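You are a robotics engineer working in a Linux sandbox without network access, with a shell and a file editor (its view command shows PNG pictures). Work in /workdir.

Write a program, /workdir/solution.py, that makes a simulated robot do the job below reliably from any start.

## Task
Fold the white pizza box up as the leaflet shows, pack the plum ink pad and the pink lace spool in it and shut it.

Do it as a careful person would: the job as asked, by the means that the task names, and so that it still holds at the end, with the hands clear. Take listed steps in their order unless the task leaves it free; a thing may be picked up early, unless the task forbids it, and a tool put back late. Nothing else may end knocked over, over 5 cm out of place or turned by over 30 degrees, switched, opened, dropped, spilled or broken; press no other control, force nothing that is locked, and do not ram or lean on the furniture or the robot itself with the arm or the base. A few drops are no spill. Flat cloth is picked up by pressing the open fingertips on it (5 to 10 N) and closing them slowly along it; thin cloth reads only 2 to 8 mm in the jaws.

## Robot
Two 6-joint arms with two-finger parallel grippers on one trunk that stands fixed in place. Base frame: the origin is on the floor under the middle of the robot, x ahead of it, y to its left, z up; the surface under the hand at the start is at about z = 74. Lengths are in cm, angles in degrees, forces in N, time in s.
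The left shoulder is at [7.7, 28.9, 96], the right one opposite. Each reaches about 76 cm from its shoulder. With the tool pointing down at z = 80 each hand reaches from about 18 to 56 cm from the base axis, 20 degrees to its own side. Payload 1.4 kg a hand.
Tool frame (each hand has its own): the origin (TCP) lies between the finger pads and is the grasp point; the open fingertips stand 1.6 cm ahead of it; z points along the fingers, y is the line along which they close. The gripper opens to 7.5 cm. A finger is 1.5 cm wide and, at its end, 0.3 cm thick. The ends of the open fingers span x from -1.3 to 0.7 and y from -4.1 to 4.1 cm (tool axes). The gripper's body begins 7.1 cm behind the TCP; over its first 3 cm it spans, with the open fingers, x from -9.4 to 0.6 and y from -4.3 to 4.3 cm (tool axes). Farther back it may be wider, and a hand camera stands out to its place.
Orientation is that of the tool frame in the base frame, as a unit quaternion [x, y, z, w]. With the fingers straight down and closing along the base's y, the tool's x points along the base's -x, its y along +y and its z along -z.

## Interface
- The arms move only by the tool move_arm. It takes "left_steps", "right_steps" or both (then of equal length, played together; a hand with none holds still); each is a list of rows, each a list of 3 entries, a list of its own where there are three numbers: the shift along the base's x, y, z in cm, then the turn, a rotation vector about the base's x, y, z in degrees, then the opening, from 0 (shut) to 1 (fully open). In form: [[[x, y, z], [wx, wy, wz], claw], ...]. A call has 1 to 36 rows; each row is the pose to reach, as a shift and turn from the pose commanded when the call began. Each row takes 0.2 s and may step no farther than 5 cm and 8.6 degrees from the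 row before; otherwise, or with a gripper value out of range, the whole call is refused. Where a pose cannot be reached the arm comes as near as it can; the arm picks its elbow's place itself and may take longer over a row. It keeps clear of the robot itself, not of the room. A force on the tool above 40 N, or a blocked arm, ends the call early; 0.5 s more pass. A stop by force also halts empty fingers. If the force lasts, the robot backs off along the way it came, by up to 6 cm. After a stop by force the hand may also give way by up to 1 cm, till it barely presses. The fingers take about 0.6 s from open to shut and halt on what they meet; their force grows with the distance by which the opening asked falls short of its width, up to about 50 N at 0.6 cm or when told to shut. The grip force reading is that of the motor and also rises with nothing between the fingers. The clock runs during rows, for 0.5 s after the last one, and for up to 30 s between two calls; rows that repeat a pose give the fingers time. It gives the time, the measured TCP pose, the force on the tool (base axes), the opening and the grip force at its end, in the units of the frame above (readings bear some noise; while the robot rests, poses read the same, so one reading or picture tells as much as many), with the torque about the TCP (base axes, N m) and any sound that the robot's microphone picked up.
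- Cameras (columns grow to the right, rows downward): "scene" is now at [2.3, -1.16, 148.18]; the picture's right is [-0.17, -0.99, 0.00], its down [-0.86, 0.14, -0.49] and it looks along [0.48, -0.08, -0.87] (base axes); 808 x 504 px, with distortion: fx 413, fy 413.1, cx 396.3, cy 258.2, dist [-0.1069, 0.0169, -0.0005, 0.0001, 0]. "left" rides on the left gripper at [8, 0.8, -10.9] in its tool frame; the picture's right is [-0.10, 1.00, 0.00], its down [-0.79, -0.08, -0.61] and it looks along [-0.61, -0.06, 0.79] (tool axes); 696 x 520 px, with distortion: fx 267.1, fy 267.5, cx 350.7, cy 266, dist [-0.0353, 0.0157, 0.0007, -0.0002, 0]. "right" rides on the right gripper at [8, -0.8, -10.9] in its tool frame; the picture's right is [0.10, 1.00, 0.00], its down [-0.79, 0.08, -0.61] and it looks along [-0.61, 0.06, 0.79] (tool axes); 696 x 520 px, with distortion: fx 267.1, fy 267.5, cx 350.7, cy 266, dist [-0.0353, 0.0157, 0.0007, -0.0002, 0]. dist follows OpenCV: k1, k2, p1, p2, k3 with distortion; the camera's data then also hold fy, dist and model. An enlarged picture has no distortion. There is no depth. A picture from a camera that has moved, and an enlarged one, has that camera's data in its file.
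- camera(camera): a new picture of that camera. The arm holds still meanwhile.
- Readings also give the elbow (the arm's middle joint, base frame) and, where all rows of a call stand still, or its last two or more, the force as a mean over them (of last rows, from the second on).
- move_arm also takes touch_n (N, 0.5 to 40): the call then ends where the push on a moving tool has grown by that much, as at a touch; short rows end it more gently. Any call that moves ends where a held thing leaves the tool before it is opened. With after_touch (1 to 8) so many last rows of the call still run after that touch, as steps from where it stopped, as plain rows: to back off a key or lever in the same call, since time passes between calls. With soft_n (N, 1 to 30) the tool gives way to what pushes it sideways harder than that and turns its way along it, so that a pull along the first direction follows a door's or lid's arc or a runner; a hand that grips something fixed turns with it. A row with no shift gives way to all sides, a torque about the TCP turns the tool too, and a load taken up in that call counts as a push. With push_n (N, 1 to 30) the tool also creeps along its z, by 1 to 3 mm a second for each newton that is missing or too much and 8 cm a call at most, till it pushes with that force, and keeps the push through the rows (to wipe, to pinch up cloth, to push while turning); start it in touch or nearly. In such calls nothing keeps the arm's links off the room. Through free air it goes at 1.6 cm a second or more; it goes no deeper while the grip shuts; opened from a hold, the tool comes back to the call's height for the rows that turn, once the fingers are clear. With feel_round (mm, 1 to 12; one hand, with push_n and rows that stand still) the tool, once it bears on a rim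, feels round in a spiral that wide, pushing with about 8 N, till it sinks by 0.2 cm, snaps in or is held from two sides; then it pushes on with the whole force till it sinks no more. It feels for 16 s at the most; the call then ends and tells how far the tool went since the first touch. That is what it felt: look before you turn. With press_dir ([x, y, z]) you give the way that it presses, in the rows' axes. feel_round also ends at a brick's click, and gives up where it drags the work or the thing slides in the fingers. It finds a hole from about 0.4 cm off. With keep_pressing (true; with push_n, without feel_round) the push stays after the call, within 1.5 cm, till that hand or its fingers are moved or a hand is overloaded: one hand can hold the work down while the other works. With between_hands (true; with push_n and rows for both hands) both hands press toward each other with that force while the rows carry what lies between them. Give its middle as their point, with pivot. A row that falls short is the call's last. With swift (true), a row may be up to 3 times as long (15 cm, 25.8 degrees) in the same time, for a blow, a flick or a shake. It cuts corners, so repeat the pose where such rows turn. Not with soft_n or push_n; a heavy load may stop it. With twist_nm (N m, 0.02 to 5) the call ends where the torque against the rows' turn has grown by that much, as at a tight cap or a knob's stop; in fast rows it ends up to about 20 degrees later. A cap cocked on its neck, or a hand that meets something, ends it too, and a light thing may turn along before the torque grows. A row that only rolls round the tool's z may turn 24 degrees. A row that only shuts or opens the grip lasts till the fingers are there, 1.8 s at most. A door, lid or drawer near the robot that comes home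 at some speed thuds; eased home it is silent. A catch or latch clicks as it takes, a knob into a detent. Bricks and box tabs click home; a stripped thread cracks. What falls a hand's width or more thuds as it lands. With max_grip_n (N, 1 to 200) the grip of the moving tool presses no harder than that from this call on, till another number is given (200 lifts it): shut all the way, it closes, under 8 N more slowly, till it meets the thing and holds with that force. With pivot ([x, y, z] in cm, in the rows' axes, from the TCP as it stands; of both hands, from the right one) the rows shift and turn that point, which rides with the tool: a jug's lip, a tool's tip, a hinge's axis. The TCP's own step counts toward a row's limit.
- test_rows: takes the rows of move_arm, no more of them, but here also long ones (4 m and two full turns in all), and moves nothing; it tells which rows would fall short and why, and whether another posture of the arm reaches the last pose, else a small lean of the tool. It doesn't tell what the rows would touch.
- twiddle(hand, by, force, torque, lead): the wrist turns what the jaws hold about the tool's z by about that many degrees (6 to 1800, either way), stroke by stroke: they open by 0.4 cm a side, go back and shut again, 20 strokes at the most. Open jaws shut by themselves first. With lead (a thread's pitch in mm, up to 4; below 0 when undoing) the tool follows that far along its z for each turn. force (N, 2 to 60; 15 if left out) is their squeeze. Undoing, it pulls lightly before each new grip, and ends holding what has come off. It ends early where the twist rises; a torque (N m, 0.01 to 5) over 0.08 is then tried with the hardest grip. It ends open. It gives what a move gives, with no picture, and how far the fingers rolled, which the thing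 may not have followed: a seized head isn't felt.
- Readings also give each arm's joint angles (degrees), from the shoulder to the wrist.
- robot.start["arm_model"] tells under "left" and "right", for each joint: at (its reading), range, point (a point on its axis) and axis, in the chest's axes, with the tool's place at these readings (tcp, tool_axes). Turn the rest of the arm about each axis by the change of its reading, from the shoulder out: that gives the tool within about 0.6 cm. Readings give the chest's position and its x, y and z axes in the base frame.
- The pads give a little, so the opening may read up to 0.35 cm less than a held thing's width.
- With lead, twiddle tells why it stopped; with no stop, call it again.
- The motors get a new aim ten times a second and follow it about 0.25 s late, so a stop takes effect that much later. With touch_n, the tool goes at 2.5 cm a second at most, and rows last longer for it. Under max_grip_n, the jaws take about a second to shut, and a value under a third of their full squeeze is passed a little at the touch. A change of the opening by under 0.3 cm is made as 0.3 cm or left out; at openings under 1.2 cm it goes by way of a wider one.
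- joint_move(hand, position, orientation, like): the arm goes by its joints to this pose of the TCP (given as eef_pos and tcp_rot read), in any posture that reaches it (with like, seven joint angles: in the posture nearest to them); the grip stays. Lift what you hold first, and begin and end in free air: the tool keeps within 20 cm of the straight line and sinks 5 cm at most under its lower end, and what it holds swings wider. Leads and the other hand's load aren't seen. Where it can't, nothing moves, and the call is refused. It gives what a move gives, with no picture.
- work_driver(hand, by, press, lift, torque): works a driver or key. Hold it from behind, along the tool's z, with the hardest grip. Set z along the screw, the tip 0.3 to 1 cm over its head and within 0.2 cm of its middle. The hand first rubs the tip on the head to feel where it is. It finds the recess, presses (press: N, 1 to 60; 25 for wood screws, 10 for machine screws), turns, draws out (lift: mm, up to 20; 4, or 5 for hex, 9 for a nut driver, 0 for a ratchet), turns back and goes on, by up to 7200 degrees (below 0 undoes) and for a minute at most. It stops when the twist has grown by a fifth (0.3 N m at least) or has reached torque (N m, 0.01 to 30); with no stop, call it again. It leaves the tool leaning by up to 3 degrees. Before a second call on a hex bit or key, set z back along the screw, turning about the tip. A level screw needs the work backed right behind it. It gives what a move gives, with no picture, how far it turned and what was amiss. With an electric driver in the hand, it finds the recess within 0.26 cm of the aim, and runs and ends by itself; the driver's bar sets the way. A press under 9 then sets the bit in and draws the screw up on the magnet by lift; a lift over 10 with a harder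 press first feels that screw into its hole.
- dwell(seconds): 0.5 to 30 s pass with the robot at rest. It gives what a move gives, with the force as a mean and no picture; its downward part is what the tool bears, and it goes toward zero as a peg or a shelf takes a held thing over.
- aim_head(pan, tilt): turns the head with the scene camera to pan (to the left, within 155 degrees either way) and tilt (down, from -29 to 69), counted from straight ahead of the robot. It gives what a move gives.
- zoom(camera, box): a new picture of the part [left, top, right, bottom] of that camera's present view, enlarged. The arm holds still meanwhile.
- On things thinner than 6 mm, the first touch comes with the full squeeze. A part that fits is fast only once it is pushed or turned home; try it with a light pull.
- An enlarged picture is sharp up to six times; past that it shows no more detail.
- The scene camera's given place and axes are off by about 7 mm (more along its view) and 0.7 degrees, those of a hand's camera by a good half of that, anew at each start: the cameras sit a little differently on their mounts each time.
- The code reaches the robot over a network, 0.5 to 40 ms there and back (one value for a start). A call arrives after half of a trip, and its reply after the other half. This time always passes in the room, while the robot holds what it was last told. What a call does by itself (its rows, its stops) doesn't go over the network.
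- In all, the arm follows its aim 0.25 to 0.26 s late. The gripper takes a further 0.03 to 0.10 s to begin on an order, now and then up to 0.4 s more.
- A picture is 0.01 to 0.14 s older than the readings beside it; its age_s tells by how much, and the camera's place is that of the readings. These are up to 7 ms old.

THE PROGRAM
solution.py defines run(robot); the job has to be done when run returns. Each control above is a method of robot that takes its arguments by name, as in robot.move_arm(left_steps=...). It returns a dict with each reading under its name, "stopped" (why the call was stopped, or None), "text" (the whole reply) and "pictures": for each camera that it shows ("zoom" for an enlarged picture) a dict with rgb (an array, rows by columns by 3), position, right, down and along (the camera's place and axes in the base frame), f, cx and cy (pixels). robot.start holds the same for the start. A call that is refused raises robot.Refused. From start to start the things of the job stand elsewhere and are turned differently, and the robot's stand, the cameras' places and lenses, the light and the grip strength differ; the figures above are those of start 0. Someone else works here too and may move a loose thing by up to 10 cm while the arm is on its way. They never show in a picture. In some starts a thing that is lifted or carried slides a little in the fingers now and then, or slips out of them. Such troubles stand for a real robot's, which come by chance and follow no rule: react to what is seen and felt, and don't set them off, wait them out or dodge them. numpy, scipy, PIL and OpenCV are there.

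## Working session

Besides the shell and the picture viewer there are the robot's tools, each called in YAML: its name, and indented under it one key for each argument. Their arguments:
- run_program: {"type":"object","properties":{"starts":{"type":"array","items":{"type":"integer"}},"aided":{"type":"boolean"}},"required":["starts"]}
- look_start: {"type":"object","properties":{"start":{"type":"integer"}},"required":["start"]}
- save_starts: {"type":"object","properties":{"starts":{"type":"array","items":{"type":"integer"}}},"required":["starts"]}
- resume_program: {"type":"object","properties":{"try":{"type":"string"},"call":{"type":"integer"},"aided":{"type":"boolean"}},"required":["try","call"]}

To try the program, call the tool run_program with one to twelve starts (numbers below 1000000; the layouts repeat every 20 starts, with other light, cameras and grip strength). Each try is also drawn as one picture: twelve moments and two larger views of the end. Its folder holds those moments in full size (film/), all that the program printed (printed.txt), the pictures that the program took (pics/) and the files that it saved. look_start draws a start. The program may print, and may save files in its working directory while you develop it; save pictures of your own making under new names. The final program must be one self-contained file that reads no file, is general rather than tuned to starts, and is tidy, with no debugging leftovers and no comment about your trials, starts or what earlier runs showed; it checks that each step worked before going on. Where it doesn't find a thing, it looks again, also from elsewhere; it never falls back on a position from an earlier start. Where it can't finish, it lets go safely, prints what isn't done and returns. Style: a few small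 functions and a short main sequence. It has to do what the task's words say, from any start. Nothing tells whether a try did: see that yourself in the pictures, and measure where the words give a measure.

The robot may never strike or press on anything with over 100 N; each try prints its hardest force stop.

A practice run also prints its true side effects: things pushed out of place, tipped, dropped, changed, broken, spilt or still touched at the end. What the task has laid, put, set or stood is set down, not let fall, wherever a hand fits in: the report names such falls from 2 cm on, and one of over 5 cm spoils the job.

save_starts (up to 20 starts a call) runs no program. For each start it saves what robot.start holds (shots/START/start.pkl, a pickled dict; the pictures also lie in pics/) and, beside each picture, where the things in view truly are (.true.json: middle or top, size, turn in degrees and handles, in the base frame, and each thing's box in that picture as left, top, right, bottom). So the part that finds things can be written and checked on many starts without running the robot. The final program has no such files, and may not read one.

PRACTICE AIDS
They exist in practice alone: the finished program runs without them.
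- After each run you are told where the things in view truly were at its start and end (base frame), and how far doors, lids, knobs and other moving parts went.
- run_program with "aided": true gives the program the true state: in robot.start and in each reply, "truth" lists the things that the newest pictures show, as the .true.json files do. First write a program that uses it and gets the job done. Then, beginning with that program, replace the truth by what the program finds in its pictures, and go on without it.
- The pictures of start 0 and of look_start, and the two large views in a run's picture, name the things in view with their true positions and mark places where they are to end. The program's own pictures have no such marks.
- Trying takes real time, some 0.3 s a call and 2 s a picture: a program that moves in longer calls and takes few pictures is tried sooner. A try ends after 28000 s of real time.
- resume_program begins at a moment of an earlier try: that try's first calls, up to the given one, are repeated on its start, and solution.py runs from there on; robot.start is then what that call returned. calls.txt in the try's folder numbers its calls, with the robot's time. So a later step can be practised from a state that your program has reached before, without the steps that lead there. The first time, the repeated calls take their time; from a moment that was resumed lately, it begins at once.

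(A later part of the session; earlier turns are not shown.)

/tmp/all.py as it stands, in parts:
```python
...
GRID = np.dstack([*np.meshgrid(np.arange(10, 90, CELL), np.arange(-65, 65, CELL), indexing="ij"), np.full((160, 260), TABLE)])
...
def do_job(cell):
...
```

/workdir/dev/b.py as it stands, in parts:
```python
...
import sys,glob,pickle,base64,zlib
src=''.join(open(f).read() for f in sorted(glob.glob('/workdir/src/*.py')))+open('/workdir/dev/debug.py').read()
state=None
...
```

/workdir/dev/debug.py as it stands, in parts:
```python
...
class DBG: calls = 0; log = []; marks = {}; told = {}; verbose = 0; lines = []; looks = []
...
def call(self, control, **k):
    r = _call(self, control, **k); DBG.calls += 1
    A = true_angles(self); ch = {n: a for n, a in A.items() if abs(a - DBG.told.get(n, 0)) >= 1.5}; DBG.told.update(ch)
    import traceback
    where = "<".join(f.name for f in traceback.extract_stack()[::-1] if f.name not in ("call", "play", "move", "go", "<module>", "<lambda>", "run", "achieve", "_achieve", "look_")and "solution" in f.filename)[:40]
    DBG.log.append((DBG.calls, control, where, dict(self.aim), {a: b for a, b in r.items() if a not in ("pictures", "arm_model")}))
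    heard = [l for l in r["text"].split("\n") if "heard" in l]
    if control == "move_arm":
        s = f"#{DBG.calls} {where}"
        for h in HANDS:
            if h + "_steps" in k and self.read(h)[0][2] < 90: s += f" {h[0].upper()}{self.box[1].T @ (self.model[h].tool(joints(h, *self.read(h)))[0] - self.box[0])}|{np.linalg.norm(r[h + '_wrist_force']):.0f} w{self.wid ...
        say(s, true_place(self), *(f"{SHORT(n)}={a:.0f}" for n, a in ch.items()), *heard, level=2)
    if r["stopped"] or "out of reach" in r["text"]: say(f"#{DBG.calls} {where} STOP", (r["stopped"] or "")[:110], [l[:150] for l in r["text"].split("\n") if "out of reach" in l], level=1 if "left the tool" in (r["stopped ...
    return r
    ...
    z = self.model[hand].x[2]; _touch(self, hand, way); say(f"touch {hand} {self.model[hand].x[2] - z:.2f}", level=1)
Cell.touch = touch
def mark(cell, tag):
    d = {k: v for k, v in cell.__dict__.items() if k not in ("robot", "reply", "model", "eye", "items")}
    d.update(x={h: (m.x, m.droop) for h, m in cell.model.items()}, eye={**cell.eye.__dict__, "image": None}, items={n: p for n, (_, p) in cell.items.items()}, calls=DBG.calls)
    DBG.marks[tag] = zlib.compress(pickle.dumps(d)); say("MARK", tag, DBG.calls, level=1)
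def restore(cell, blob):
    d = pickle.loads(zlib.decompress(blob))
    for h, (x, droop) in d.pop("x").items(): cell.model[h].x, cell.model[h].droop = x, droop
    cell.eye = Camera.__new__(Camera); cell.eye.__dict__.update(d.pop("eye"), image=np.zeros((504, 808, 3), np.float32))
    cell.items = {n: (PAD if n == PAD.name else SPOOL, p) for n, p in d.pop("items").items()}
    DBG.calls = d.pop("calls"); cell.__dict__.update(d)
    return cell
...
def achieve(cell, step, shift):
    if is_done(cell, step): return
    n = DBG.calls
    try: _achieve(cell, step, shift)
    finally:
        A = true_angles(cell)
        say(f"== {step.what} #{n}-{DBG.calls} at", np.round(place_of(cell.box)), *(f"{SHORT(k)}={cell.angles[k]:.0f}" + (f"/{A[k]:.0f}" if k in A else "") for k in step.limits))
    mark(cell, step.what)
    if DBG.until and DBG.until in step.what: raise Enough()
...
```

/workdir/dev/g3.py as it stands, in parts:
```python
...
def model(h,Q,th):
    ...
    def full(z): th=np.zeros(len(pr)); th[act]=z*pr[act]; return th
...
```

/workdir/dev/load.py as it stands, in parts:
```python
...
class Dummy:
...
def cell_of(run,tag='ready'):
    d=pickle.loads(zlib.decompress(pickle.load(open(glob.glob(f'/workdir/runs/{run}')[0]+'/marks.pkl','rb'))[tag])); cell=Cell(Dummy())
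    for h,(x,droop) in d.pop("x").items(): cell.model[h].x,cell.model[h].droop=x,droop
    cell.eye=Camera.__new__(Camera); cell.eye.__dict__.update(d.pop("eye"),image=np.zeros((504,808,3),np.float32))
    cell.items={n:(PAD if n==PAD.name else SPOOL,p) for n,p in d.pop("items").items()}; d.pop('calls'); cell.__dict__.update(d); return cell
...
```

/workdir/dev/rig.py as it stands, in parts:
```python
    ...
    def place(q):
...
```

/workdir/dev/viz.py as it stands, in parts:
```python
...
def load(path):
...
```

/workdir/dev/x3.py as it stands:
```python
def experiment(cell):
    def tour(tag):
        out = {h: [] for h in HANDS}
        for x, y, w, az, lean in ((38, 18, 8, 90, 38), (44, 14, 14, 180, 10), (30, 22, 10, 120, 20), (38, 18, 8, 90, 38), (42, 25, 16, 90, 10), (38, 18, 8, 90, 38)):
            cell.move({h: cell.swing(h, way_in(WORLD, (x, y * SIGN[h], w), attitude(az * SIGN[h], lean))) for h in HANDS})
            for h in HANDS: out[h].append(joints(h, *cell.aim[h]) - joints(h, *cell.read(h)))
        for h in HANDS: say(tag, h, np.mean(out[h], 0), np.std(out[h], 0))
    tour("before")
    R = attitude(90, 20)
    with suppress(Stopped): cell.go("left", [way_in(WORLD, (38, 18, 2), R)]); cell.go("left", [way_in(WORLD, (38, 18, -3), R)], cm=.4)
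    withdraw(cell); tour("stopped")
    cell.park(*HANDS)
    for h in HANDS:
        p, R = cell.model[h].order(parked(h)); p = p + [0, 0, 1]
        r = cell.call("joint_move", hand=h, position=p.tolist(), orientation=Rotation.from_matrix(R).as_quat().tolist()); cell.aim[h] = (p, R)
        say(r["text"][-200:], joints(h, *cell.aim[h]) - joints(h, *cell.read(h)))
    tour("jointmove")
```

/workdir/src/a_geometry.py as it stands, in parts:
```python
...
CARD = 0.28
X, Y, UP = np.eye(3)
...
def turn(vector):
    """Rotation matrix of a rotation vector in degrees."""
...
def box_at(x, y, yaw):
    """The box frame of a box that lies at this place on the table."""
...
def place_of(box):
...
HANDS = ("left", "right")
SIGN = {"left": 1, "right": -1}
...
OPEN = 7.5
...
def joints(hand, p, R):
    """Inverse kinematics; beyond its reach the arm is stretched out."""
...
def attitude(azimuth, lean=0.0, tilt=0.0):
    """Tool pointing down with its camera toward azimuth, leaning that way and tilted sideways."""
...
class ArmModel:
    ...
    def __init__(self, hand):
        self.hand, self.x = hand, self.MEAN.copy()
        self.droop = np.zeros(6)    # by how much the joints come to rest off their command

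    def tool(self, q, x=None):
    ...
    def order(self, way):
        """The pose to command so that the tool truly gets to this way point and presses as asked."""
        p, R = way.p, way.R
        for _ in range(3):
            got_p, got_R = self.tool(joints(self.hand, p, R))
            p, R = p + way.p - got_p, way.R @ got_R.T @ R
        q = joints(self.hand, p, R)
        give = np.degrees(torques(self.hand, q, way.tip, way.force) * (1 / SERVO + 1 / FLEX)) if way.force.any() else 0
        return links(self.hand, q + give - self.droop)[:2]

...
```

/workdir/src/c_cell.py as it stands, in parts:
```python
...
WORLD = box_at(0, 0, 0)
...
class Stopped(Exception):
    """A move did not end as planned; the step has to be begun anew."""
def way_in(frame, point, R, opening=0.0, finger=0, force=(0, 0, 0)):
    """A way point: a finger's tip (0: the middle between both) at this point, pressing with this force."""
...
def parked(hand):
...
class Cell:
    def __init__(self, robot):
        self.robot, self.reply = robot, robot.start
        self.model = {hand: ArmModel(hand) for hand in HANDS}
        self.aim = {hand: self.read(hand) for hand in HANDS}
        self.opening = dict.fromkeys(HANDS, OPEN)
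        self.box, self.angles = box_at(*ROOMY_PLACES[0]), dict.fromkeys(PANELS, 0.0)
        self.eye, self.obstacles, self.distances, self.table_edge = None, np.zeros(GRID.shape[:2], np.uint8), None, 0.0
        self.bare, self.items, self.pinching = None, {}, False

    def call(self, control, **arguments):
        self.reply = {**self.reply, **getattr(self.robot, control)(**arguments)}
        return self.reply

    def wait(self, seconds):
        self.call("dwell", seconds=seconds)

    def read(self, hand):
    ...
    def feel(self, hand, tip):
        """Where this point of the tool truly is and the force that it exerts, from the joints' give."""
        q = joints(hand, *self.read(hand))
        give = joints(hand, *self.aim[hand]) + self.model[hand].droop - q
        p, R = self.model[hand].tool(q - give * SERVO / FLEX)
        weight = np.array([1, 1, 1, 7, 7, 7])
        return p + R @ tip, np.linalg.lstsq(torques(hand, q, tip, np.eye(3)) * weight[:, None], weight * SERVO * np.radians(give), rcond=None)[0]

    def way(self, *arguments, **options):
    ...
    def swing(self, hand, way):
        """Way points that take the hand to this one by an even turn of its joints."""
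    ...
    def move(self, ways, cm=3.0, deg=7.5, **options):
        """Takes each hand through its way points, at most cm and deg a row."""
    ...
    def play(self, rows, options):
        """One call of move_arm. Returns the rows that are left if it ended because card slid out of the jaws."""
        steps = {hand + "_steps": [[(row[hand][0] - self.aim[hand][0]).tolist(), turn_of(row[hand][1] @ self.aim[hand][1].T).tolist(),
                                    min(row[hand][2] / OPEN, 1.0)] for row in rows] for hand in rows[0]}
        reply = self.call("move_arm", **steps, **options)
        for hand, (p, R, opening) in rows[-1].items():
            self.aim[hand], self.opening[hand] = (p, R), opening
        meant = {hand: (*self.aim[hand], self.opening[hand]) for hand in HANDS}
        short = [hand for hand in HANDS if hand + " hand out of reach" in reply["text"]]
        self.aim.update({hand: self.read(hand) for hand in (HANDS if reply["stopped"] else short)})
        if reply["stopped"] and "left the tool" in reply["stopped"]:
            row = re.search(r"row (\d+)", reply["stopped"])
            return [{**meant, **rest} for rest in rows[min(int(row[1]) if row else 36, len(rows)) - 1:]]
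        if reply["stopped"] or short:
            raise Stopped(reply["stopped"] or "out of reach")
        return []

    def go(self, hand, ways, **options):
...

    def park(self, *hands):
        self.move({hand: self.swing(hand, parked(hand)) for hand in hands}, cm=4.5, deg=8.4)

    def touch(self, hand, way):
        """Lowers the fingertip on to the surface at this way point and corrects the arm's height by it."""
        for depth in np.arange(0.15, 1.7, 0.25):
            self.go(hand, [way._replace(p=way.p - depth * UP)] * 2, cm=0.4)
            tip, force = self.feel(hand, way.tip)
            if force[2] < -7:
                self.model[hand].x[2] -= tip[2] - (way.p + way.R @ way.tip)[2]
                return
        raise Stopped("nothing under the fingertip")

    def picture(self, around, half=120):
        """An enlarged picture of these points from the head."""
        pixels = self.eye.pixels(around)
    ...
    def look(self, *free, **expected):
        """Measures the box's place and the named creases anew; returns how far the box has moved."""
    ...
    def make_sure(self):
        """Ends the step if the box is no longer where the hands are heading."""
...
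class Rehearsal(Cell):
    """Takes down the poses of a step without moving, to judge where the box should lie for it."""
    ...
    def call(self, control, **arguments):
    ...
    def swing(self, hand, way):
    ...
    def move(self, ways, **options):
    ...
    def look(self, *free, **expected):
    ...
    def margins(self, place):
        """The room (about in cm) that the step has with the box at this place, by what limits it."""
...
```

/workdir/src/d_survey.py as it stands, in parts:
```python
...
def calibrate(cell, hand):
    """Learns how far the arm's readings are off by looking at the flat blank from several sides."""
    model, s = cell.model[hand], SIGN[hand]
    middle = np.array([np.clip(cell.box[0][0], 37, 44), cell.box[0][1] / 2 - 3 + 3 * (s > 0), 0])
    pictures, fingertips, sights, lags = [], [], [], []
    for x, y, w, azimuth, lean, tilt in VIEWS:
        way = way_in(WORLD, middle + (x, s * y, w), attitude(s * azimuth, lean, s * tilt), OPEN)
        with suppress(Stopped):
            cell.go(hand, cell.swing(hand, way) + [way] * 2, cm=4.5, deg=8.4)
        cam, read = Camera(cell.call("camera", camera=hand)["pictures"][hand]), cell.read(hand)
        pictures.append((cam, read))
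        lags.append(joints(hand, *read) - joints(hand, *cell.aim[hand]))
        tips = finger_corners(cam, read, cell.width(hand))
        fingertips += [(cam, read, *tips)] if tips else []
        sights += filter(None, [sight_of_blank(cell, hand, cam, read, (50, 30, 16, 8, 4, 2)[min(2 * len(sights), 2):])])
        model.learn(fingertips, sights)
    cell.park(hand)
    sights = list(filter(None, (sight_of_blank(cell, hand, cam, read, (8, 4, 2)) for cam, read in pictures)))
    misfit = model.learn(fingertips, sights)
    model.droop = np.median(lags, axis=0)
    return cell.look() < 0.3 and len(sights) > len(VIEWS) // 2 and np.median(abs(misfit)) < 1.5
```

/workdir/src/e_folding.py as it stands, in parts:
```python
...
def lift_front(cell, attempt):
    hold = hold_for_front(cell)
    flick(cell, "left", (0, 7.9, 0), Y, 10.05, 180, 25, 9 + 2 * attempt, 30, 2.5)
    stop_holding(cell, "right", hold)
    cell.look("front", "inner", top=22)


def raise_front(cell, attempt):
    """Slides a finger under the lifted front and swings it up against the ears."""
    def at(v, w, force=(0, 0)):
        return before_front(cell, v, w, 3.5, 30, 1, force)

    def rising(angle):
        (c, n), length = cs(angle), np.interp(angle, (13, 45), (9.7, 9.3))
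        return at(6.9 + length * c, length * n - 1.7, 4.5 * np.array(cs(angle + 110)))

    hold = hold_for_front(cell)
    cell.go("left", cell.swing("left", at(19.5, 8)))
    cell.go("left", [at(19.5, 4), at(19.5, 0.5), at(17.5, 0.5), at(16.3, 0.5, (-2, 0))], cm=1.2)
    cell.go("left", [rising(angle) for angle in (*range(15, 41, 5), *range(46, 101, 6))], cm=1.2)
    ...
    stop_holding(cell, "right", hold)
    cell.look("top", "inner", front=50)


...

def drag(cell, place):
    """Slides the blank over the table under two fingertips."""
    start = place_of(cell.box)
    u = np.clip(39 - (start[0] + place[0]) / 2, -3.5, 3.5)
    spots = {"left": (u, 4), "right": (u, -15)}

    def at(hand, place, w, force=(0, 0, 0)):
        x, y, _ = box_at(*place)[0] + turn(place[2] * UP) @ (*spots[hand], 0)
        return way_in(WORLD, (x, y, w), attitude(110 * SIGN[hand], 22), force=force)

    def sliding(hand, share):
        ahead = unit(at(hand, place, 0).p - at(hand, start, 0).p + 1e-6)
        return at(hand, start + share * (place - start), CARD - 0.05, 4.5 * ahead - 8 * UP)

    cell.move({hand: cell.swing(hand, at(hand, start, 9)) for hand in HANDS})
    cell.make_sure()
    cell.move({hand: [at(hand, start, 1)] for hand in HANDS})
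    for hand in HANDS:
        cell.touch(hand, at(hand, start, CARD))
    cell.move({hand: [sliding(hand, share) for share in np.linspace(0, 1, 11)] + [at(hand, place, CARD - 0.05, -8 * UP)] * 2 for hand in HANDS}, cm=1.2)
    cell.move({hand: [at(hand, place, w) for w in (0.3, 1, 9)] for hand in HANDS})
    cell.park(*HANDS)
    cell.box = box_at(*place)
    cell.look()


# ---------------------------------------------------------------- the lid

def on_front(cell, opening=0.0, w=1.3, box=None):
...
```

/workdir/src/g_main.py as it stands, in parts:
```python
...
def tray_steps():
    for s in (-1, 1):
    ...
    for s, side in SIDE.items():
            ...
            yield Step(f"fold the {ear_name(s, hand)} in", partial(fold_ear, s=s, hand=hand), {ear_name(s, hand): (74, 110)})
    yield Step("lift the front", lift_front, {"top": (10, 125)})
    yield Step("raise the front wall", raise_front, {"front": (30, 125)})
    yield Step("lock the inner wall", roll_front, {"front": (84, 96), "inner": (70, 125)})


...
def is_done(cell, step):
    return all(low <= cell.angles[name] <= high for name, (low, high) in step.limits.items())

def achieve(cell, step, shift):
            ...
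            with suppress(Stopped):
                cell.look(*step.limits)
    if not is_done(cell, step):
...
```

resume_program:
  try: "059_start22"
  call: 81
  aided: true

```text
start 22: the program ran to its end; ended at 185 s after 27 calls; force stops 1, the hardest at 46 N; side effects: none; picture: runs/060_start22/film.png
truly, at the start (base frame, cm): white pizza box middle [30.9, -10.5, 74.1], turned 155.0 degrees; plum ink pad middle [36.0, 17.7, 74.8], turned -82.0 degrees; white pizza box inside top [30.8, -10.7, 74.3], turned 155.0 degrees; pink lace spool middle [31.5, -50.4, 74.9], turned -100.0 degrees; white pizza box right front ear middle [25.3, 3.6, 74.1], turned to -0.0 degrees (shut 90.0, open 0.0); white pizza box left lid wing middle [31.4, -33.3, 74.1], turned to 0.0 degrees (shut 90.0, open 0.0); white pizza box front wall middle [35.2, -1.2, 74.1], turned to -0.0 degrees (shut 90.0, open 0.0); white pizza box wall top middle [36.4, 1.3, 74.1], turned to -0.0 degrees (shut 90.0, open 0.0); white pizza box right side middle [20.8, -5.9, 74.1], turned to 0.0 degrees (shut 90.0, open 0.0); white pizza box inner wall middle [37.5, 3.8, 74.1], turned to 0.0 degrees (shut 90.0, open 0.0); white pizza box lid middle [22.4, -28.8, 74.1], turned to -0.0 degrees (shut 90.0, open 0.0); white pizza box left back ear middle [36.5, -24.5, 74.1], turned to 0.0 degrees (shut 90.0, open 0.0); white pizza box lid flap middle [18.4, -37.3, 74.1], turned to 0.0 degrees (shut 90.0, open 0.0); white pizza box back wall middle [26.5, -19.9, 74.1], turned to -0.0 degrees (shut 90.0, open 0.0); white pizza box left front ear middle [45.3, -5.7, 74.1], turned to -0.0 degrees (shut 90.0, open 0.0); white pizza box right back ear middle [16.5, -15.2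, 74.1], turned to 0.0 degrees (shut 90.0, open 0.0)
truly, at the end (base frame, cm): white pizza box middle [30.9, -10.5, 74.1], turned 155.0 degrees; plum ink pad middle [34.1, 34.5, 74.8], turned -89.0 degrees; white pizza box inside top [30.8, -10.7, 74.3], turned 155.0 degrees; pink lace spool middle [31.5, -50.4, 74.9], turned -100.0 degrees; white pizza box left side middle [40.9, -15.2, 74.1], turned to 0.0 degrees (shut 90.0, open 0.0); white pizza box left back ear middle [36.5, -24.5, 74.1], turned to 0.0 degrees (shut 90.0, open 0.0); white pizza box back wall middle [26.5, -19.9, 74.1], turned to -0.0 degrees (shut 90.0, open 0.0); white pizza box inner wall middle [37.5, 3.8, 74.1], turned to 0.0 degrees (shut 90.0, open 0.0); white pizza box left front ear middle [45.3, -5.7, 74.1], turned to -0.0 degrees (shut 90.0, open 0.0); white pizza box left lid wing middle [31.4, -33.3, 74.1], turned to 0.0 degrees (shut 90.0, open 0.0); white pizza box wall top middle [36.4, 1.3, 74.1], turned to -0.0 degrees (shut 90.0, open 0.0); white pizza box front wall middle [35.2, -1.2, 74.1], turned to -0.0 degrees (shut 90.0, open 0.0); white pizza box lid middle [22.4, -28.8, 74.1], turned to -0.0 degrees (shut 90.0, open 0.0); white pizza box right front ear middle [25.3, 3.6, 74.1], turned to -0.0 degrees (shut 90.0, open 0.0); white pizza box right side middle [20.8, -5.9, 74.1], turned to 0.0 degrees (shut 90.0, open 0.0); white pizza box right back ear middle [16.5, -15.2, 74.1], turned to 0.0 degrees (shut 90.0, open 0.0)
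truly, parts that move: white pizza box right front ear turns from 90 (shut) to 0 (open) degrees: -0 at the start, -0 to -0 on the way, -0 at the end; white pizza box left lid wing turns from 90 (shut) to 0 (open) degrees: 0 at the start, 0 to 0 on the way, 0 at the end; white pizza box front wall turns from 90 (shut) to 0 (open) degrees: -0 at the start, -0 to -0 on the way, -0 at the end; white pizza box wall top turns from 90 (shut) to 0 (open) degrees: -0 at the start, -0 to -0 on the way, -0 at the end; white pizza box right side turns from 90 (shut) to 0 (open) degrees: 0 at the start, 0 to 0 on the way, 0 at the end; white pizza box inner wall turns from 90 (shut) to 0 (open) degrees: 0 at the start, 0 to 0 on the way, 0 at the end; white pizza box lid turns from 90 (shut) to 0 (open) degrees: -0 at the start, -0 to -0 on the way, -0 at the end; white pizza box left back ear turns from 90 (shut) to 0 (open) degrees: 0 at the start, 0 to 0 on the way, 0 at the end
before left [-0.05 0.04 0.08 -0.12 -0.18 -0.13] [0.05 0.08 0.07 0.27 0.28 0.18]
before right [-0.11 0.14 -0.06 0.01 -0.29 -0.44] [0.16 0.14 0.18 0.32 0.38 0.3 ]
#89 experiment STOP stopped in row 12 (left hand): the force on the tool passed its limit at 46 N (the readings are from after the []
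Stopped: stopped in row 12 (left hand): the force on the tool passed 
stopped left [0.13 0.16 -0.32 -0.77 -0.2 0.43] [0.18 0.28 0.47 0.56 0.73 0.19]
stopped right [-0.06 0.05 0.01 0.01 -0.22 -0.11] [0.11 0.27 0.31 0.43 0.41 0.35]
ight_elbow: [10.0, -31.31, 122.29]
chest position: [0.01, -0.01, 95.98]
chest axes: [[1.0, 0.0, 0.0], [0.0, 1.0, 0.0], [0.0, 0.0, 1.0]]
head pan, tilt: [4.9, 63.0]
stops so far: 1, the hardest at 46 N [-0.12 -0.34 0.15 -0.09 0.07 0.25]
ight_elbow: [10.0, -31.31, 122.29]
chest position: [0.01, -0.01, 95.98]
chest axes: [[1.0, 0.0, 0.0], [0.0, 1.0, 0.0], [0.0, 0.0, 1.0]]
head pan, tilt: [4.9, 63.0]
stops so far: 1, the hardest at 46 N [-0.14 -0.1 -0.14 0.27 0.15 0.17]
jointmove left [-0.01 0.08 -0.05 0.07 -0.07 -0.18] [0.08 0.18 0.23 0.27 0.3 0.28]
jointmove right [0.01 0.01 0.03 -0.01 -0.17 -0.14] [0.16 0.18 0.27 0.33 0.35 0.41]
calls 108 real 40s
```

```bash
cd /workdir && python3 - <<'E'
def sub(f,*pairs):
    s=open(f).read()
    for a,b in zip(pairs[::2],pairs[1::2]):
        assert s.count(a)==1,(f,a,s.count(a)); s=s.replace(a,b)
    open(f,'w').write(s)
open('dev/sub.py','w').write('''def sub(f,*pairs):
    f='/workdir/'+f; s=open(f).read()
    for a,b in zip(pairs[::2],pairs[1::2]):
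        assert s.count(a)==1,(f,a,s.count(a)); s=s.replace(a,b)
    open(f,'w').write(s)
def fn(f,name,text):
    """replace a top-level function or a method by name"""
    import re
    f='/workdir/'+f; s=open(f).read(); m=re.search(r'^( *)def '+name+r'\\(',s,re.M); assert m,name
    e=re.search(r'\\n\\n+(?= {0,%d}\\S)|\\n*\\Z'%len(m[1]),s[m.start():]); 
    open(f,'w').write(s[:m.start()]+text.strip('\\n')+s[m.start()+e.start():])
''')
exec(open('dev/sub.py').read())
sub('src/a_geometry.py',"        self.droop = np.zeros(6)    # by how much the joints come to rest off their command\n","","q + give - self.droop","q + give")
sub('src/d_survey.py',"    pictures, fingertips, sights, lags = [], [], [], []\n","    pictures, fingertips, sights = [], [], []\n",
 "        lags.append(joints(hand, *read) - joints(hand, *cell.aim[hand]))\n","","    model.droop = np.median(lags, axis=0)\n","")
sub('src/c_cell.py',"joints(hand, *self.aim[hand]) + self.model[hand].droop - q","joints(hand, *self.aim[hand]) - q",
"        self.opening = dict.fromkeys(HANDS, OPEN)\n","        self.opening, self.unsure = dict.fromkeys(HANDS, OPEN), set(HANDS)\n",
"""        self.aim.update({hand: self.read(hand) for hand in (HANDS if reply["stopped"] else short)})
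""","""        for hand in HANDS if reply["stopped"] else short:
            self.aim[hand] = self.read(hand)
            self.unsure.add(hand)
""")
fn('src/c_cell.py','park','''
    def park(self, *hands):
        """Takes the hands aside. After a stop only a move by the joints makes the commanded pose known again."""
        self.move({hand: self.swing(hand, parked(hand)) for hand in hands}, cm=4.5, deg=8.4)
        for hand in sorted(self.unsure & set(hands)):
            p, R = self.aim[hand]
            with suppress(self.robot.Refused):
                self.call("joint_move", hand=hand, position=p.tolist(), orientation=Rotation.from_matrix(R).as_quat().tolist())
                self.unsure.remove(hand)
''')
fn('src/c_cell.py','touch','''
    def touch(self, hand, way):
        """Lowers the fingertip on to the surface at this way point and corrects the arm's height by it."""
        in_air = np.clip(self.feel(hand, way.tip)[1][2], -4, 0)
        for depth in np.arange(0, 1.7, 0.2):
            self.go(hand, [way._replace(p=way.p - depth * UP)] * 2, cm=0.4)
            tip, force = self.feel(hand, way.tip)
            if force[2] < in_air - 6:
                self.model[hand].x[2] -= tip[2] - (way.p + way.R @ way.tip)[2]
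                return
        raise Stopped("nothing under the fingertip")
''')
fn('src/e_folding.py','drag','''
def drag(cell, place):
    """Slides the blank over the table under two fingertips, which trail behind the wrists."""
    start = place_of(cell.box)
    u = np.clip(39 - (start[0] + place[0]) / 2, -3.5, 3.5)
    spots = {"left": (u, 5.5), "right": (u, -15.5)}

    def spot(hand, place):
        return np.array([*place[:2], 0]) + turn(place[2] * UP) @ (*spots[hand], 0)

    def at(hand, share, w, pull=0.0, push=0.0):
        shift = spot(hand, place) - spot(hand, start)
        ahead = shift / max(np.linalg.norm(shift), 1.0)
        R = turn(13 * np.cross(UP, ahead)) @ attitude(115 * SIGN[hand], 16)
        return way_in(WORLD, spot(hand, start + share * (place - start)) + w * UP, R, force=pull * ahead - push * UP)

    cell.move({hand: cell.swing(hand, at(hand, 0, 9)) for hand in HANDS})
    cell.make_sure()
    cell.move({hand: [at(hand, 0, 1)] for hand in HANDS})
    for hand in HANDS:
        cell.touch(hand, at(hand, 0, CARD))
    cell.move({hand: [at(hand, share, CARD, 5, 9) for share in np.linspace(0, 1, 11)] + [at(hand, 1, CARD, 5, 9), at(hand, 1, CARD, 0, 4)]
               for hand in HANDS}, cm=1.2)
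    cell.move({hand: [at(hand, 1, w) for w in (1, 9)] for hand in HANDS})
    cell.park(*HANDS)
    cell.box = box_at(*place)
    cell.look()
''')
sub('dev/debug.py','x={h: (m.x, m.droop) for','x={h: (m.x, 0) for','cell.model[h].x, cell.model[h].droop = x, droop','cell.model[h].x = x',
'''if f.name not in ("call", "play", "move", "go", "<module>", "<lambda>", "run", "achieve", "_achieve", "look_")and "solution" in f.filename)[:40]''','''if f.name not in ("call", "play", "move", "go", "<module>", "<lambda>", "run", "achieve", "_achieve", "look_", "do_job", "experiment", "persist", "prepare", "touch_") and "solution" in f.filename)[:26]''',
'def touch(self, hand, way):','def touch_(self, hand, way):','Cell.touch = touch','Cell.touch = touch_')
sub('dev/load.py','cell.model[h].x,cell.model[h].droop=x,droop','cell.model[h].x=x')
E
cat > /tmp/t6.py <<'E'
exec(open('/workdir/dev/load.py').read())
c=Cell(Dummy()); c.distances=np.full(GRID.shape[:2],50.0)
for start,end in (((30.9,-10.5,-25),(40,8,-10)),((27,3,18),(40,6,0)),((51,12,11),(43,7,10)),((35.8,-14.7,-16),(40,6,0)),((40,6,0),(40,6,20)),((40,6,0),(40,6,-20)),((40,6,0),(40,0,0)),((26.8,3.4,19),(36,3,0))):
    c.box=box_at(*start); r=Rehearsal(c,partial(drag,place=np.array(end,float))); r.box=c.box
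    print(start,end,{k:round(float(v),1) for k,v in r.margins(np.array(start,float)).items()})
E
python3 /tmp/t6.py
cat > dev/x2.py <<'E'
def experiment(cell):
    DBG.verbose = 1; DBG.until = "stand the near"
    cell.park(*HANDS)
    do_job(cell)
E
python3 dev/b.py x2.py 059_start22 "move the pink lace spool out of the way"
```

```text
(30.9, -10.5, -25) (40, 8, -10) {'table': 26.4, 'things': 41.0, 'joints': 4.2, 'trunk': 5.4, 'arms': 4.9}
(27, 3, 18) (40, 6, 0) {'table': 22.5, 'things': 41.0, 'joints': 6.2, 'trunk': 8.7, 'arms': 4.1}
(51, 12, 11) (43, 7, 10) {'table': 40.9, 'things': 41.0, 'joints': 7.1, 'trunk': 13.8, 'arms': 3.9}
(35.8, -14.7, -16) (40, 6, 0) {'table': 31.3, 'things': 41.0, 'joints': 5.3, 'trunk': 9.9, 'arms': 5.1}
(40, 6, 0) (40, 6, 20) {'table': 35.5, 'things': 41.0, 'joints': 5.5, 'trunk': 11.1, 'arms': 3.6}
(40, 6, 0) (40, 6, -20) {'table': 35.5, 'things': 41.0, 'joints': 5.9, 'trunk': 7.3, 'arms': 6.2}
(40, 6, 0) (40, 0, 0) {'table': 35.5, 'things': 41.0, 'joints': 6.9, 'trunk': 14.0, 'arms': 4.3}
(26.8, 3.4, 19) (36, 3, 0) {'table': 22.3, 'things': 41.0, 'joints': 7.2, 'trunk': 8.4, 'arms': 4.7}
resume call 81 74060
```

```bash
cd /workdir && python3 - <<'E'
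exec(open('dev/sub.py').read())
sub('src/c_cell.py',"with suppress(self.robot.Refused):","with suppress(Stopped):","""        self.reply = {**self.reply, **getattr(self.robot, control)(**arguments)}
""","""        try:
            self.reply = {**self.reply, **getattr(self.robot, control)(**arguments)}
        except self.robot.Refused as why:
            raise Stopped(why) from why
""")
E
python3 dev/b.py x2.py 059_start22 "move the pink lace spool out of the way"
```

```text
resume call 81 74060
```

resume_program:
  try: "059_start22"
  call: 81
  aided: true

```text
start 22: the program ran to its end; ended at 368 s after 116 calls; force stops 0; side effects: none; picture: runs/061_start22/film.png
truly, at the start (base frame, cm): white pizza box middle [30.9, -10.5, 74.1], turned 155.0 degrees; plum ink pad middle [36.0, 17.7, 74.8], turned -82.0 degrees; white pizza box inside top [30.8, -10.7, 74.3], turned 155.0 degrees; pink lace spool middle [31.5, -50.4, 74.9], turned -100.0 degrees; white pizza box right front ear middle [25.3, 3.6, 74.1], turned to -0.0 degrees (shut 90.0, open 0.0); white pizza box left lid wing middle [31.4, -33.3, 74.1], turned to 0.0 degrees (shut 90.0, open 0.0); white pizza box front wall middle [35.2, -1.2, 74.1], turned to -0.0 degrees (shut 90.0, open 0.0); white pizza box wall top middle [36.4, 1.3, 74.1], turned to -0.0 degrees (shut 90.0, open 0.0); white pizza box right side middle [20.8, -5.9, 74.1], turned to 0.0 degrees (shut 90.0, open 0.0); white pizza box inner wall middle [37.5, 3.8, 74.1], turned to 0.0 degrees (shut 90.0, open 0.0); white pizza box lid middle [22.4, -28.8, 74.1], turned to -0.0 degrees (shut 90.0, open 0.0); white pizza box left back ear middle [36.5, -24.5, 74.1], turned to 0.0 degrees (shut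 90.0, open 0.0); white pizza box lid flap middle [18.4, -37.3, 74.1], turned to 0.0 degrees (shut 90.0, open 0.0); white pizza box back wall middle [26.5, -19.9, 74.1], turned to -0.0 degrees (shut 90.0, open 0.0); white pizza box left front ear middle [45.3, -5.7, 74.1], turned to -0.0 degrees (shut 90.0, open 0.0); white pizza box right back ear middle [16.5, -15.2, 74.1], turned to 0.0 degrees (shut 90.0, open 0.0)
truly, at the end (base frame, cm): white pizza box middle [41.4, 3.8, 74.2], turned 167.0 degrees; plum ink pad middle [34.1, 34.5, 74.8], turned -89.0 degrees; white pizza box inside top [41.4, 3.7, 74.3], turned 167.0 degrees; pink lace spool middle [31.5, -50.4, 74.9], turned -100.0 degrees; white pizza box lid flap middle [34.8, -24.9, 74.2], turned to 0.1 degrees (shut 90.0, open 0.0); pink t-shirt middle [51.5, 40.7, 76.2], its own corners (two of the hem, then the upper outer ends) [[53.8, 35.6, 74.3], [50.9, 41.1, 74.2], [57.7, 43.9, 74.1], [40.0, 36.3, 74.1]], the middle of its top edge [48.0, 45.2, 74.2], 22% lying open; white pizza box right front ear middle [35.0, 16.1, 76.5], turned to -1.0 degrees (shut 90.0, open 0.0); white pizza box inner wall middle [44.9, 19.2, 74.2], turned to -0.0 degrees (shut 90.0, open 0.0); white pizza box lid middle [36.9, -15.8, 74.1], turned to -0.0 degrees (shut 90.0, open 0.0); white pizza box wall top middle [44.3, 16.6, 74.2], turned to -0.0 degrees (shut 90.0, open 0.0); white pizza box left lid wing middle [46.6, -18.3, 74.2], turned to 0.1 degrees (shut 90.0, open 0.0); white pizza box right lid wing middle [27.0, -13.8, 74.2], turned to 0.1 degrees (shut 90.0, open 0.0); white pizza box front wall middle [43.7, 13.9, 74.2], turned to 0.0 degrees (shut 90.0, open 0.0); kit box leaflet middle [63.6, -23.6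, 87.3], turned -78.0 degrees; white pizza box right side middle [32.6, 5.9, 76.5], turned to 82.1 degrees (shut 90.0, open 0.0); white pizza box left front ear middle [52.7, 12.0, 76.5], turned to -4.3 degrees (shut 90.0, open 0.0)
truly, parts that move: white pizza box right front ear turns from 90 (shut) to 0 (open) degrees: -0 at the start, -9.8 to -0 on the way, -1 at the end; white pizza box left lid wing turns from 90 (shut) to 0 (open) degrees: 0 at the start, 0 to 0.1 on the way, 0.1 at the end; white pizza box front wall turns from 90 (shut) to 0 (open) degrees: -0 at the start, -0 to 0.1 on the way, 0 at the end; white pizza box wall top turns from 90 (shut) to 0 (open) degrees: -0 at the start, -0 to -0 on the way, -0 at the end; white pizza box right side turns from 90 (shut) to 0 (open) degrees: 0 at the start, 0 to 139.2 on the way, 82.1 at the end; white pizza box inner wall turns from 90 (shut) to 0 (open) degrees: 0 at the start, 0 to 0 on the way, -0 at the end; white pizza box lid turns from 90 (shut) to 0 (open) degrees: -0 at the start, -0 to -0 on the way, -0 at the end; white pizza box left back ear turns from 90 (shut) to 0 (open) degrees: 0 at the start, -16.6 to 0.2 on the way, -4.3 at the end
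#86 look [30.4 -10. -24.8] [-0.5 0.6 0.2] fit 0.99
touch left -0.16
touch right -0.11
#98 look [37.6 7.5 -9.6] [-0.5 0.5 0.4] fit 0.99
#100 look [37.7 7.5 -9.6] [-0.4 0.5 0.4] fit 0.99
touch left 0.04
touch right 0.08
#120 look [38.4 7.6 -11. ] [-0.4 0.5 -0. ] fit 0.99 near=16/19
== lift the near side #84-120 at [38. 8. -11.] near=16/19
MARK lift the near side 120
#122 look [38.4 7.8 -11. ] [-0.4 0.7 -0. ] fit 0.99
touch right -0.08
touch left 0.07
#145 look [38.1 8. -11.2] [-0.4 0.5 -0.2] fit 0.99 far=24
== lift the far side #120-145 at [38. 8. -11.] far=24
MARK lift the far side 145
#147 look [38.1 8.1 -11.2] [-0.4 0.6 -0.2] fit 0.99
touch right -0.02
#164 look [38.2 8.1 -11. ] [-0.4 0.5 -0. ] fit 0.99 far=83
== stand the far side up #145-164 at [38. 8. -11.] far=83
MARK stand the far side up 164
#166 look [38.2 8.1 -11. ] [-0.4 0.5 -0. ] fit 0.99
touch left -0.01
touch right -0.01
#178 look [40.8 4.3 -13. ] [-0.4 0.5 0. ] fit 0.99
#180 look [40.8 4.3 -13. ] [-0.4 0.5 0. ] fit 0.99
touch left -0.02
#197 look [41.1 4.4 -13.2] [-0.3 0.6 -0.2] fit 0.97 near=80/82
== stand the near side up #164-197 at [41. 4. -13.] near=80/82
MARK stand the near side up 197
ENDED: 
calls 197 real 282s
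```

```bash
cd /workdir && sed -i 's/DBG.until = "stand the near"/DBG.until = "lock"/; s/    cell.park(\*HANDS)\n//' dev/x2.py && sed -i '/cell.park/d' dev/x2.py && python3 dev/b.py x2.py 061_start22 "stand the near side up"
```

```text
resume call 197 73996
```

resume_program:
  try: "061_start22"
  call: 197
  aided: true

```text
start 22: the program ran to its end; ended at 748 s after 179 calls; force stops 0; side effects: none; picture: runs/062_start22/film.png
truly, at the start (base frame, cm): white pizza box middle [30.9, -10.5, 74.1], turned 155.0 degrees; plum ink pad middle [36.0, 17.7, 74.8], turned -82.0 degrees; white pizza box inside top [30.8, -10.7, 74.3], turned 155.0 degrees; pink lace spool middle [31.5, -50.4, 74.9], turned -100.0 degrees; white pizza box right front ear middle [25.3, 3.6, 74.1], turned to -0.0 degrees (shut 90.0, open 0.0); white pizza box left lid wing middle [31.4, -33.3, 74.1], turned to 0.0 degrees (shut 90.0, open 0.0); white pizza box front wall middle [35.2, -1.2, 74.1], turned to -0.0 degrees (shut 90.0, open 0.0); white pizza box wall top middle [36.4, 1.3, 74.1], turned to -0.0 degrees (shut 90.0, open 0.0); white pizza box right side middle [20.8, -5.9, 74.1], turned to 0.0 degrees (shut 90.0, open 0.0); white pizza box inner wall middle [37.5, 3.8, 74.1], turned to 0.0 degrees (shut 90.0, open 0.0); white pizza box lid middle [22.4, -28.8, 74.1], turned to -0.0 degrees (shut 90.0, open 0.0); white pizza box left back ear middle [36.5, -24.5, 74.1], turned to 0.0 degrees (shut 90.0, open 0.0); white pizza box lid flap middle [18.4, -37.3, 74.1], turned to 0.0 degrees (shut 90.0, open 0.0); white pizza box back wall middle [26.5, -19.9, 74.1], turned to -0.0 degrees (shut 90.0, open 0.0); white pizza box left front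 ear middle [45.3, -5.7, 74.1], turned to -0.0 degrees (shut 90.0, open 0.0); white pizza box right back ear middle [16.5, -15.2, 74.1], turned to 0.0 degrees (shut 90.0, open 0.0)
truly, at the end (base frame, cm): white pizza box middle [39.1, -0.3, 74.2], turned 171.0 degrees; plum ink pad middle [34.1, 34.5, 74.8], turned -89.0 degrees; white pizza box inside top [39.0, -0.4, 74.3], turned 171.0 degrees; pink lace spool middle [31.5, -50.4, 74.9], turned -100.0 degrees; white pizza box lid flap middle [34.4, -29.4, 74.2], turned to 0.1 degrees (shut 90.0, open 0.0); pink t-shirt middle [51.5, 40.7, 76.2], its own corners (two of the hem, then the upper outer ends) [[53.8, 35.6, 74.3], [50.9, 41.1, 74.2], [57.7, 43.9, 74.1], [40.0, 36.3, 74.1]], the middle of its top edge [48.0, 45.2, 74.2], 22% lying open; white pizza box lid middle [35.9, -20.2, 74.2], turned to -0.0 degrees (shut 90.0, open 0.0); white pizza box right lid wing middle [26.0, -18.9, 74.2], turned to 0.1 degrees (shut 90.0, open 0.0); white pizza box left lid wing middle [45.8, -22.0, 74.2], turned to 0.1 degrees (shut 90.0, open 0.0); white pizza box inner wall middle [41.3, 13.6, 78.9], turned to 3.6 degrees (shut 90.0, open 0.0); white pizza box wall top middle [41.0, 11.9, 76.8], turned to 17.6 degrees (shut 90.0, open 0.0); white pizza box right front ear middle [34.3, 8.5, 76.9], turned to 83.3 degrees (shut 90.0, open 0.0); white pizza box front wall middle [40.6, 9.6, 75.4], turned to 30.1 degrees (shut 90.0, open 0.0); kit box leaflet middle [63.6, -23.6, 87.3], turned -78.0 degrees; white pizza box back wall middle [37.5, -10.5, 74.2], turned to 0.0 degrees (shut 90.0, open 0.0); white pizza box right back ear middle [31.6, -7.1, 76.9], turned to 82.8 degrees (shut 90.0, open 0.0)
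truly, parts that move: white pizza box right front ear turns from 90 (shut) to 0 (open) degrees: -0 at the start, -9.8 to 142 on the way, 83.3 at the end; white pizza box left lid wing turns from 90 (shut) to 0 (open) degrees: 0 at the start, 0 to 0.1 on the way, 0.1 at the end; white pizza box front wall turns from 90 (shut) to 0 (open) degrees: -0 at the start, -1.5 to 66.5 on the way, 30.1 at the end; white pizza box wall top turns from 90 (shut) to 0 (open) degrees: -0 at the start, -0.1 to 47 on the way, 17.6 at the end; white pizza box right side turns from 90 (shut) to 0 (open) degrees: 0 at the start, 0 to 139.2 on the way, 81.7 at the end; white pizza box inner wall turns from 90 (shut) to 0 (open) degrees: 0 at the start, -2.7 to 14.4 on the way, 3.6 at the end; white pizza box lid turns from 90 (shut) to 0 (open) degrees: -0 at the start, -0.2 to 0.1 on the way, -0 at the end; white pizza box left back ear turns from 90 (shut) to 0 (open) degrees: 0 at the start, -16.6 to 142 on the way, 83.2 at the end
#199 look [41. 4.4 -13.2] [-0.4 0.6 -0.2] fit 0.97
touch right 0.01
#214 look [41.2 4.4 -13.6] [-0.3 0.6 -0.6] fit 0.97 far=84 ffe=83/83
== fold the far front ear in #197-214 at [41. 4. -14.] ffe=83/83
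MARK fold the far front ear in 214
#216 look [41.1 4.3 -13.6] [-0.4 0.5 -0.6] fit 0.97
touch right -0.03
#230 look [41. 4.4 -13.1] [-0.4 0.5 -0.1] fit 0.97 near=82/82 nfe=85/83
== fold the near front ear in #214-230 at [41. 4. -13.] nfe=85/83
MARK fold the near front ear in 230
#232 look [41. 4.4 -13.1] [-0.4 0.5 -0.1] fit 0.98
touch left -0.05
touch right 0.04
#244 look [39.9 1.1 -13.1] [-0.5 0.5 -0.1] fit 0.97
#246 look [40. 1.1 -13.1] [-0.4 0.5 -0.1] fit 0.98
touch left 0.13
#263 look [40. 1. -12.6] [-0.5 0.5 0.4] fit 0.97 far=84 fbe=84
== fold the far back ear in #230-263 at [40. 1. -13.] fbe=84
MARK fold the far back ear in 263
#265 look [40. 1. -12.8] [-0.5 0.5 0.2] fit 0.97
touch left -0.13
touch right -0.03
#276 look [38.6 0.2 -8.3] [-0.4 0.6 -0.3] fit 0.97
#278 look [38.6 0.2 -8.3] [-0.4 0.6 -0.3] fit 0.97
touch left 0.09
#294 look [38.5 0. -8.5] [-0.4 0.5 -0.5] fit 0.97 near=82 nbe=83/83
== fold the near back ear in #263-294 at [39. 0. -8.] nbe=83/83
MARK fold the near back ear in 294
#296 look [38.5 0. -8.5] [-0.4 0.5 -0.5] fit 0.97
touch right 0.01
touch left 0.02
#315 look [38.6 0.2 -8.5] [-0.4 0.6 0.5] fit 0.97 front=2/0 inner=6/-2 top=-3/2
#317 look [38.6 0.2 -8.5] [-0.4 0.6 0.5] fit 0.97
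touch right -0.01
touch left -0.02
#335 look [38.6 0.2 -8.5] [-0.4 0.6 0.5] fit 0.97 front=12/6 inner=14/3 top=1/20
#337 look [38.5 0.2 -8.7] [-0.5 0.6 0.3] fit 0.97
touch right -0.00
touch left -0.02
#355 look [38.6 0.2 -8.9] [-0.4 0.5 0.1] fit 0.97 front=28/24 inner=10/4 top=3/18
#357 look [38.6 0.2 -8.9] [-0.4 0.5 0.1] fit 0.97
touch right 0.01
touch left 0.22
#376 look [38.6 0.2 -9.1] [-0.5 0.5 -0.1] fit 0.97 front=32/30 inner=16/4 top=1/18
== lift the front #294-376 at [39. 0. -9.] top=1/18
ENDED: lift the front
calls 376 real 400s
```

```bash
cd /workdir && python3 - <<'E'
exec(open('dev/sub.py').read())
sub('src/g_main.py','{"top": (10, 125)}','{"front+top": (12, 250)}','{"front": (84, 96), "inner": (70, 125)}','{"front": (84, 96), "top+inner": (165, 195)}',
"""low <= cell.angles[name] <= high for name, (low, high) in step.limits.items())""","""low <= sum(cell.angles[name] for name in names.split("+")) <= high for names, (low, high) in step.limits.items())""",
"cell.look(*step.limits)",'cell.look(*"+".join(step.limits).split("+"))')
sub('src/e_folding.py','9 + 2 * attempt, 30, 2.5','11 + 2 * attempt, 30, 2.5','cell.look("front", "inner", top=22)','cell.look("front", top=22)','cell.look("top", "inner", front=50)','cell.look("top", front=50)')
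sub('dev/debug.py',"for k in step.limits))",'for k in "+".join(step.limits).split("+")))')
E
sed -i 's/DBG.verbose = 1/DBG.verbose = 2/' dev/x2.py; python3 dev/b.py x2.py 062_start22 "fold the near back ear in"
```

```text
resume call 294 74032
```

resume_program:
  try: "062_start22"
  call: 294
  aided: true

```text
start 22: the program ran to its end; ended at 939 s after 191 calls; force stops 0; side effects: none; picture: runs/063_start22/film.png
truly, at the start (base frame, cm): white pizza box middle [30.9, -10.5, 74.1], turned 155.0 degrees; plum ink pad middle [36.0, 17.7, 74.8], turned -82.0 degrees; white pizza box inside top [30.8, -10.7, 74.3], turned 155.0 degrees; pink lace spool middle [31.5, -50.4, 74.9], turned -100.0 degrees; white pizza box right front ear middle [25.3, 3.6, 74.1], turned to -0.0 degrees (shut 90.0, open 0.0); white pizza box left lid wing middle [31.4, -33.3, 74.1], turned to 0.0 degrees (shut 90.0, open 0.0); white pizza box front wall middle [35.2, -1.2, 74.1], turned to -0.0 degrees (shut 90.0, open 0.0); white pizza box wall top middle [36.4, 1.3, 74.1], turned to -0.0 degrees (shut 90.0, open 0.0); white pizza box right side middle [20.8, -5.9, 74.1], turned to 0.0 degrees (shut 90.0, open 0.0); white pizza box inner wall middle [37.5, 3.8, 74.1], turned to 0.0 degrees (shut 90.0, open 0.0); white pizza box lid middle [22.4, -28.8, 74.1], turned to -0.0 degrees (shut 90.0, open 0.0); white pizza box left back ear middle [36.5, -24.5, 74.1], turned to 0.0 degrees (shut 90.0, open 0.0); white pizza box lid flap middle [18.4, -37.3, 74.1], turned to 0.0 degrees (shut 90.0, open 0.0); white pizza box back wall middle [26.5, -19.9, 74.1], turned to -0.0 degrees (shut 90.0, open 0.0); white pizza box left front ear middle [45.3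, -5.7, 74.1], turned to -0.0 degrees (shut 90.0, open 0.0); white pizza box right back ear middle [16.5, -15.2, 74.1], turned to 0.0 degrees (shut 90.0, open 0.0)
truly, at the end (base frame, cm): white pizza box middle [39.7, 1.8, 74.1], turned 170.0 degrees; plum ink pad middle [34.1, 34.5, 74.8], turned -89.0 degrees; white pizza box inside top [39.6, 1.6, 74.3], turned 170.0 degrees; pink lace spool middle [31.5, -50.4, 74.9], turned -100.0 degrees; white pizza box lid flap middle [34.6, -27.2, 75.8], turned to 0.1 degrees (shut 90.0, open 0.0); pink t-shirt middle [51.5, 40.7, 76.2], its own corners (two of the hem, then the upper outer ends) [[53.8, 35.6, 74.3], [50.9, 41.1, 74.2], [57.7, 43.9, 74.1], [40.0, 36.3, 74.1]], the middle of its top edge [48.0, 45.2, 74.2], 22% lying open; white pizza box lid middle [36.2, -18.0, 75.1], turned to -1.6 degrees (shut 90.0, open 0.0); white pizza box right lid wing middle [26.3, -16.6, 75.2], turned to 0.1 degrees (shut 90.0, open 0.0); white pizza box left lid wing middle [46.1, -20.0, 75.2], turned to 0.1 degrees (shut 90.0, open 0.0); white pizza box inner wall middle [41.6, 12.8, 79.5], turned to 51.6 degrees (shut 90.0, open 0.0); white pizza box wall top middle [41.8, 13.7, 77.1], turned to 31.5 degrees (shut 90.0, open 0.0); white pizza box right front ear middle [34.9, 10.6, 77.1], turned to 83.3 degrees (shut 90.0, open 0.0); white pizza box front wall middle [41.4, 11.6, 75.5], turned to 32.9 degrees (shut 90.0, open 0.0); kit box leaflet middle [63.6, -23.6, 87.3], turned -78.0 degrees; white pizza box back wall middle [37.9, -8.4, 74.4], turned to 5.6 degrees (shut 90.0, open 0.0); white pizza box left front ear middle [47.1, 8.5, 77.0], turned to 83.3 degrees (shut 90.0, open 0.0)
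truly, parts that move: white pizza box right front ear turns from 90 (shut) to 0 (open) degrees: -0 at the start, -1 to 142 on the way, 83.3 at the end; white pizza box left lid wing turns from 90 (shut) to 0 (open) degrees: 0 at the start, 0 to 0.1 on the way, 0.1 at the end; white pizza box front wall turns from 90 (shut) to 0 (open) degrees: -0 at the start, -1.5 to 91.7 on the way, 32.9 at the end; white pizza box wall top turns from 90 (shut) to 0 (open) degrees: -0 at the start, -0.1 to 58.2 on the way, 31.5 at the end; white pizza box right side turns from 90 (shut) to 0 (open) degrees: 0 at the start, 0 to 91.3 on the way, 79 at the end; white pizza box inner wall turns from 90 (shut) to 0 (open) degrees: 0 at the start, -1.1 to 121.4 on the way, 51.6 at the end; white pizza box lid turns from 90 (shut) to 0 (open) degrees: -0 at the start, -1.6 to 0.1 on the way, -1.6 at the end; white pizza box left back ear turns from 90 (shut) to 0 (open) degrees: 0 at the start, -4.3 to 142 on the way, 82.6 at the end
 0. ]
#452 park<stop_holding<roll_fro [39.4 1.6 -9. 0. ]
#453 look [39.5 1.9 -9.4] [0.1 0.3 -0.4] fit 0.97 front=2/33 top=26/30 inner=89/52 far=88 near=70
#454 hold_down<hold_for_front<r R[0.09 -5.15 10.66]|1 w0.0 [39.4 1.6 -9. 0. ]
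#455 look [39.5 1.9 -9.4] [0.1 0.3 -0.4] fit 0.96
#456 hold_down<hold_for_front<r R[0.13 -5.09 2.66]|3 w0.0 [39.4 1.6 -9. 0. ]
#457 touch<hold_down<hold_for_f R[0.1 -5.12 1.91]|3 w0.0 [39.4 1.6 -9. 0. ]
#458 touch<hold_down<hold_for_f R[0.07 -5.1 1.84]|7 w0.0 [39.4 1.6 -9. 0. ]
#459 touch<hold_down<hold_for_f R[0.06 -5. 1.79]|11 w0.0 [39.4 1.7 -9. 0. ]
touch right 0.01
#460 hold_down<hold_for_front<r R[-0.09 -5.07 1.64]|16 w0.0 [39.4 1.7 -9. 0. ]
#461 roll_front L[-0.85 21.07 6.93]|2 w5.0 [39.4 1.7 -9. 0. ]
#462 roll_front L[-0.98 10.91 7.42]|3 w6.0 [39.4 1.7 -9. 0. ] top=32 inner=64
#463 roll_front L[-1.56 10.05 6.31]|3 w7.0 [39.4 1.7 -9. 0. ]
#464 roll_front L[-1.8 10.44 5.28]|3 w7.0 [39.4 1.7 -9. 0. ] front=21
#465 roll_front L[-2.53 11.21 4.03]|1 w7.0 [39.4 1.7 -9. 0. ]
#466 roll_front L[-3.03 12.86 2.83]|3 w7.0 [39.4 1.7 -9. 0. ]
#467 roll_front L[-3.08 13.69 2.38]|4 w7.0 [39.4 1.8 -9. 0. ]
#469 roll_front L[-3.03 9.94 3.16]|3 w6.0 [39.4 1.8 -9. 0. ] front=26 top=30 inner=62
#470 roll_front L[-2.75 9.74 2.61]|3 w6.0 [39.4 1.8 -9. 0. ]
#471 roll_front L[-2.75 9.78 2.41]|19 w6.0 [39.4 1.8 -9. 0. ]
#472 roll_front L[-2.33 8.8 2.53]|5 w3.7 [39.4 1.8 -9. 0. ] front=54 top=26 inner=54
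#473 roll_front L[-2.29 9.25 2.6 ]|10 w3.2 [39.5 1.8 -9. 0. ] inner=52
#474 roll_front L[-2.12 9.76 2.89]|15 w2.5 [39.6 1.8 -10. 0. ] top=34 inner=42
#475 roll_front L[-2.05 9.58 3.29]|21 w2.1 [39.6 1.8 -10. 0. ] front=60 top=32 inner=35
#476 roll_front L[-1.97 9.78 3.29]|22 w2.1 [39.6 1.8 -10. 0. ]
#477 roll_front L[-1.88 9.83 3.34]|26 w2.0 [39.7 1.8 -10. 0. ] inner=33
#478 roll_front L[-1.87 9.82 3.35]|26 w2.0 [39.7 1.8 -10. 0. ]
#479 roll_front L[-1.86 9.82 3.35]|25 w2.0 [39.7 1.8 -10. 0. ]
#480 roll_front L[-0.86 7.78 13.49]|2 w4.5 [39.7 1.8 -10. 0. ] front=33 inner=52
#481 park<stop_holding<roll_fro [39.7 1.8 -10. 0. ]
#482 stop_holding<roll_front R[0.03 -4.98 2.46]|3 w0.0 [39.7 1.8 -10. 0. ]
#483 stop_holding<roll_front R[-0.02 -5.03 10.46]|3 w0.0 [39.7 1.8 -10. 0. ]
#484 park<stop_holding<roll_fro [39.7 1.8 -10. 0. ]
#485 look [39.4 2.2 -9.4] [-0.3 0.4 0.6] fit 0.98 front=24/33 top=45/32 inner=48/52 far=84 near=75
== lock the inner wall #352-485 at [39. 2. -9.] front=24/33 top=45/32 inner=48/52
ENDED: lock the inner wall
calls 485 real 426s
```

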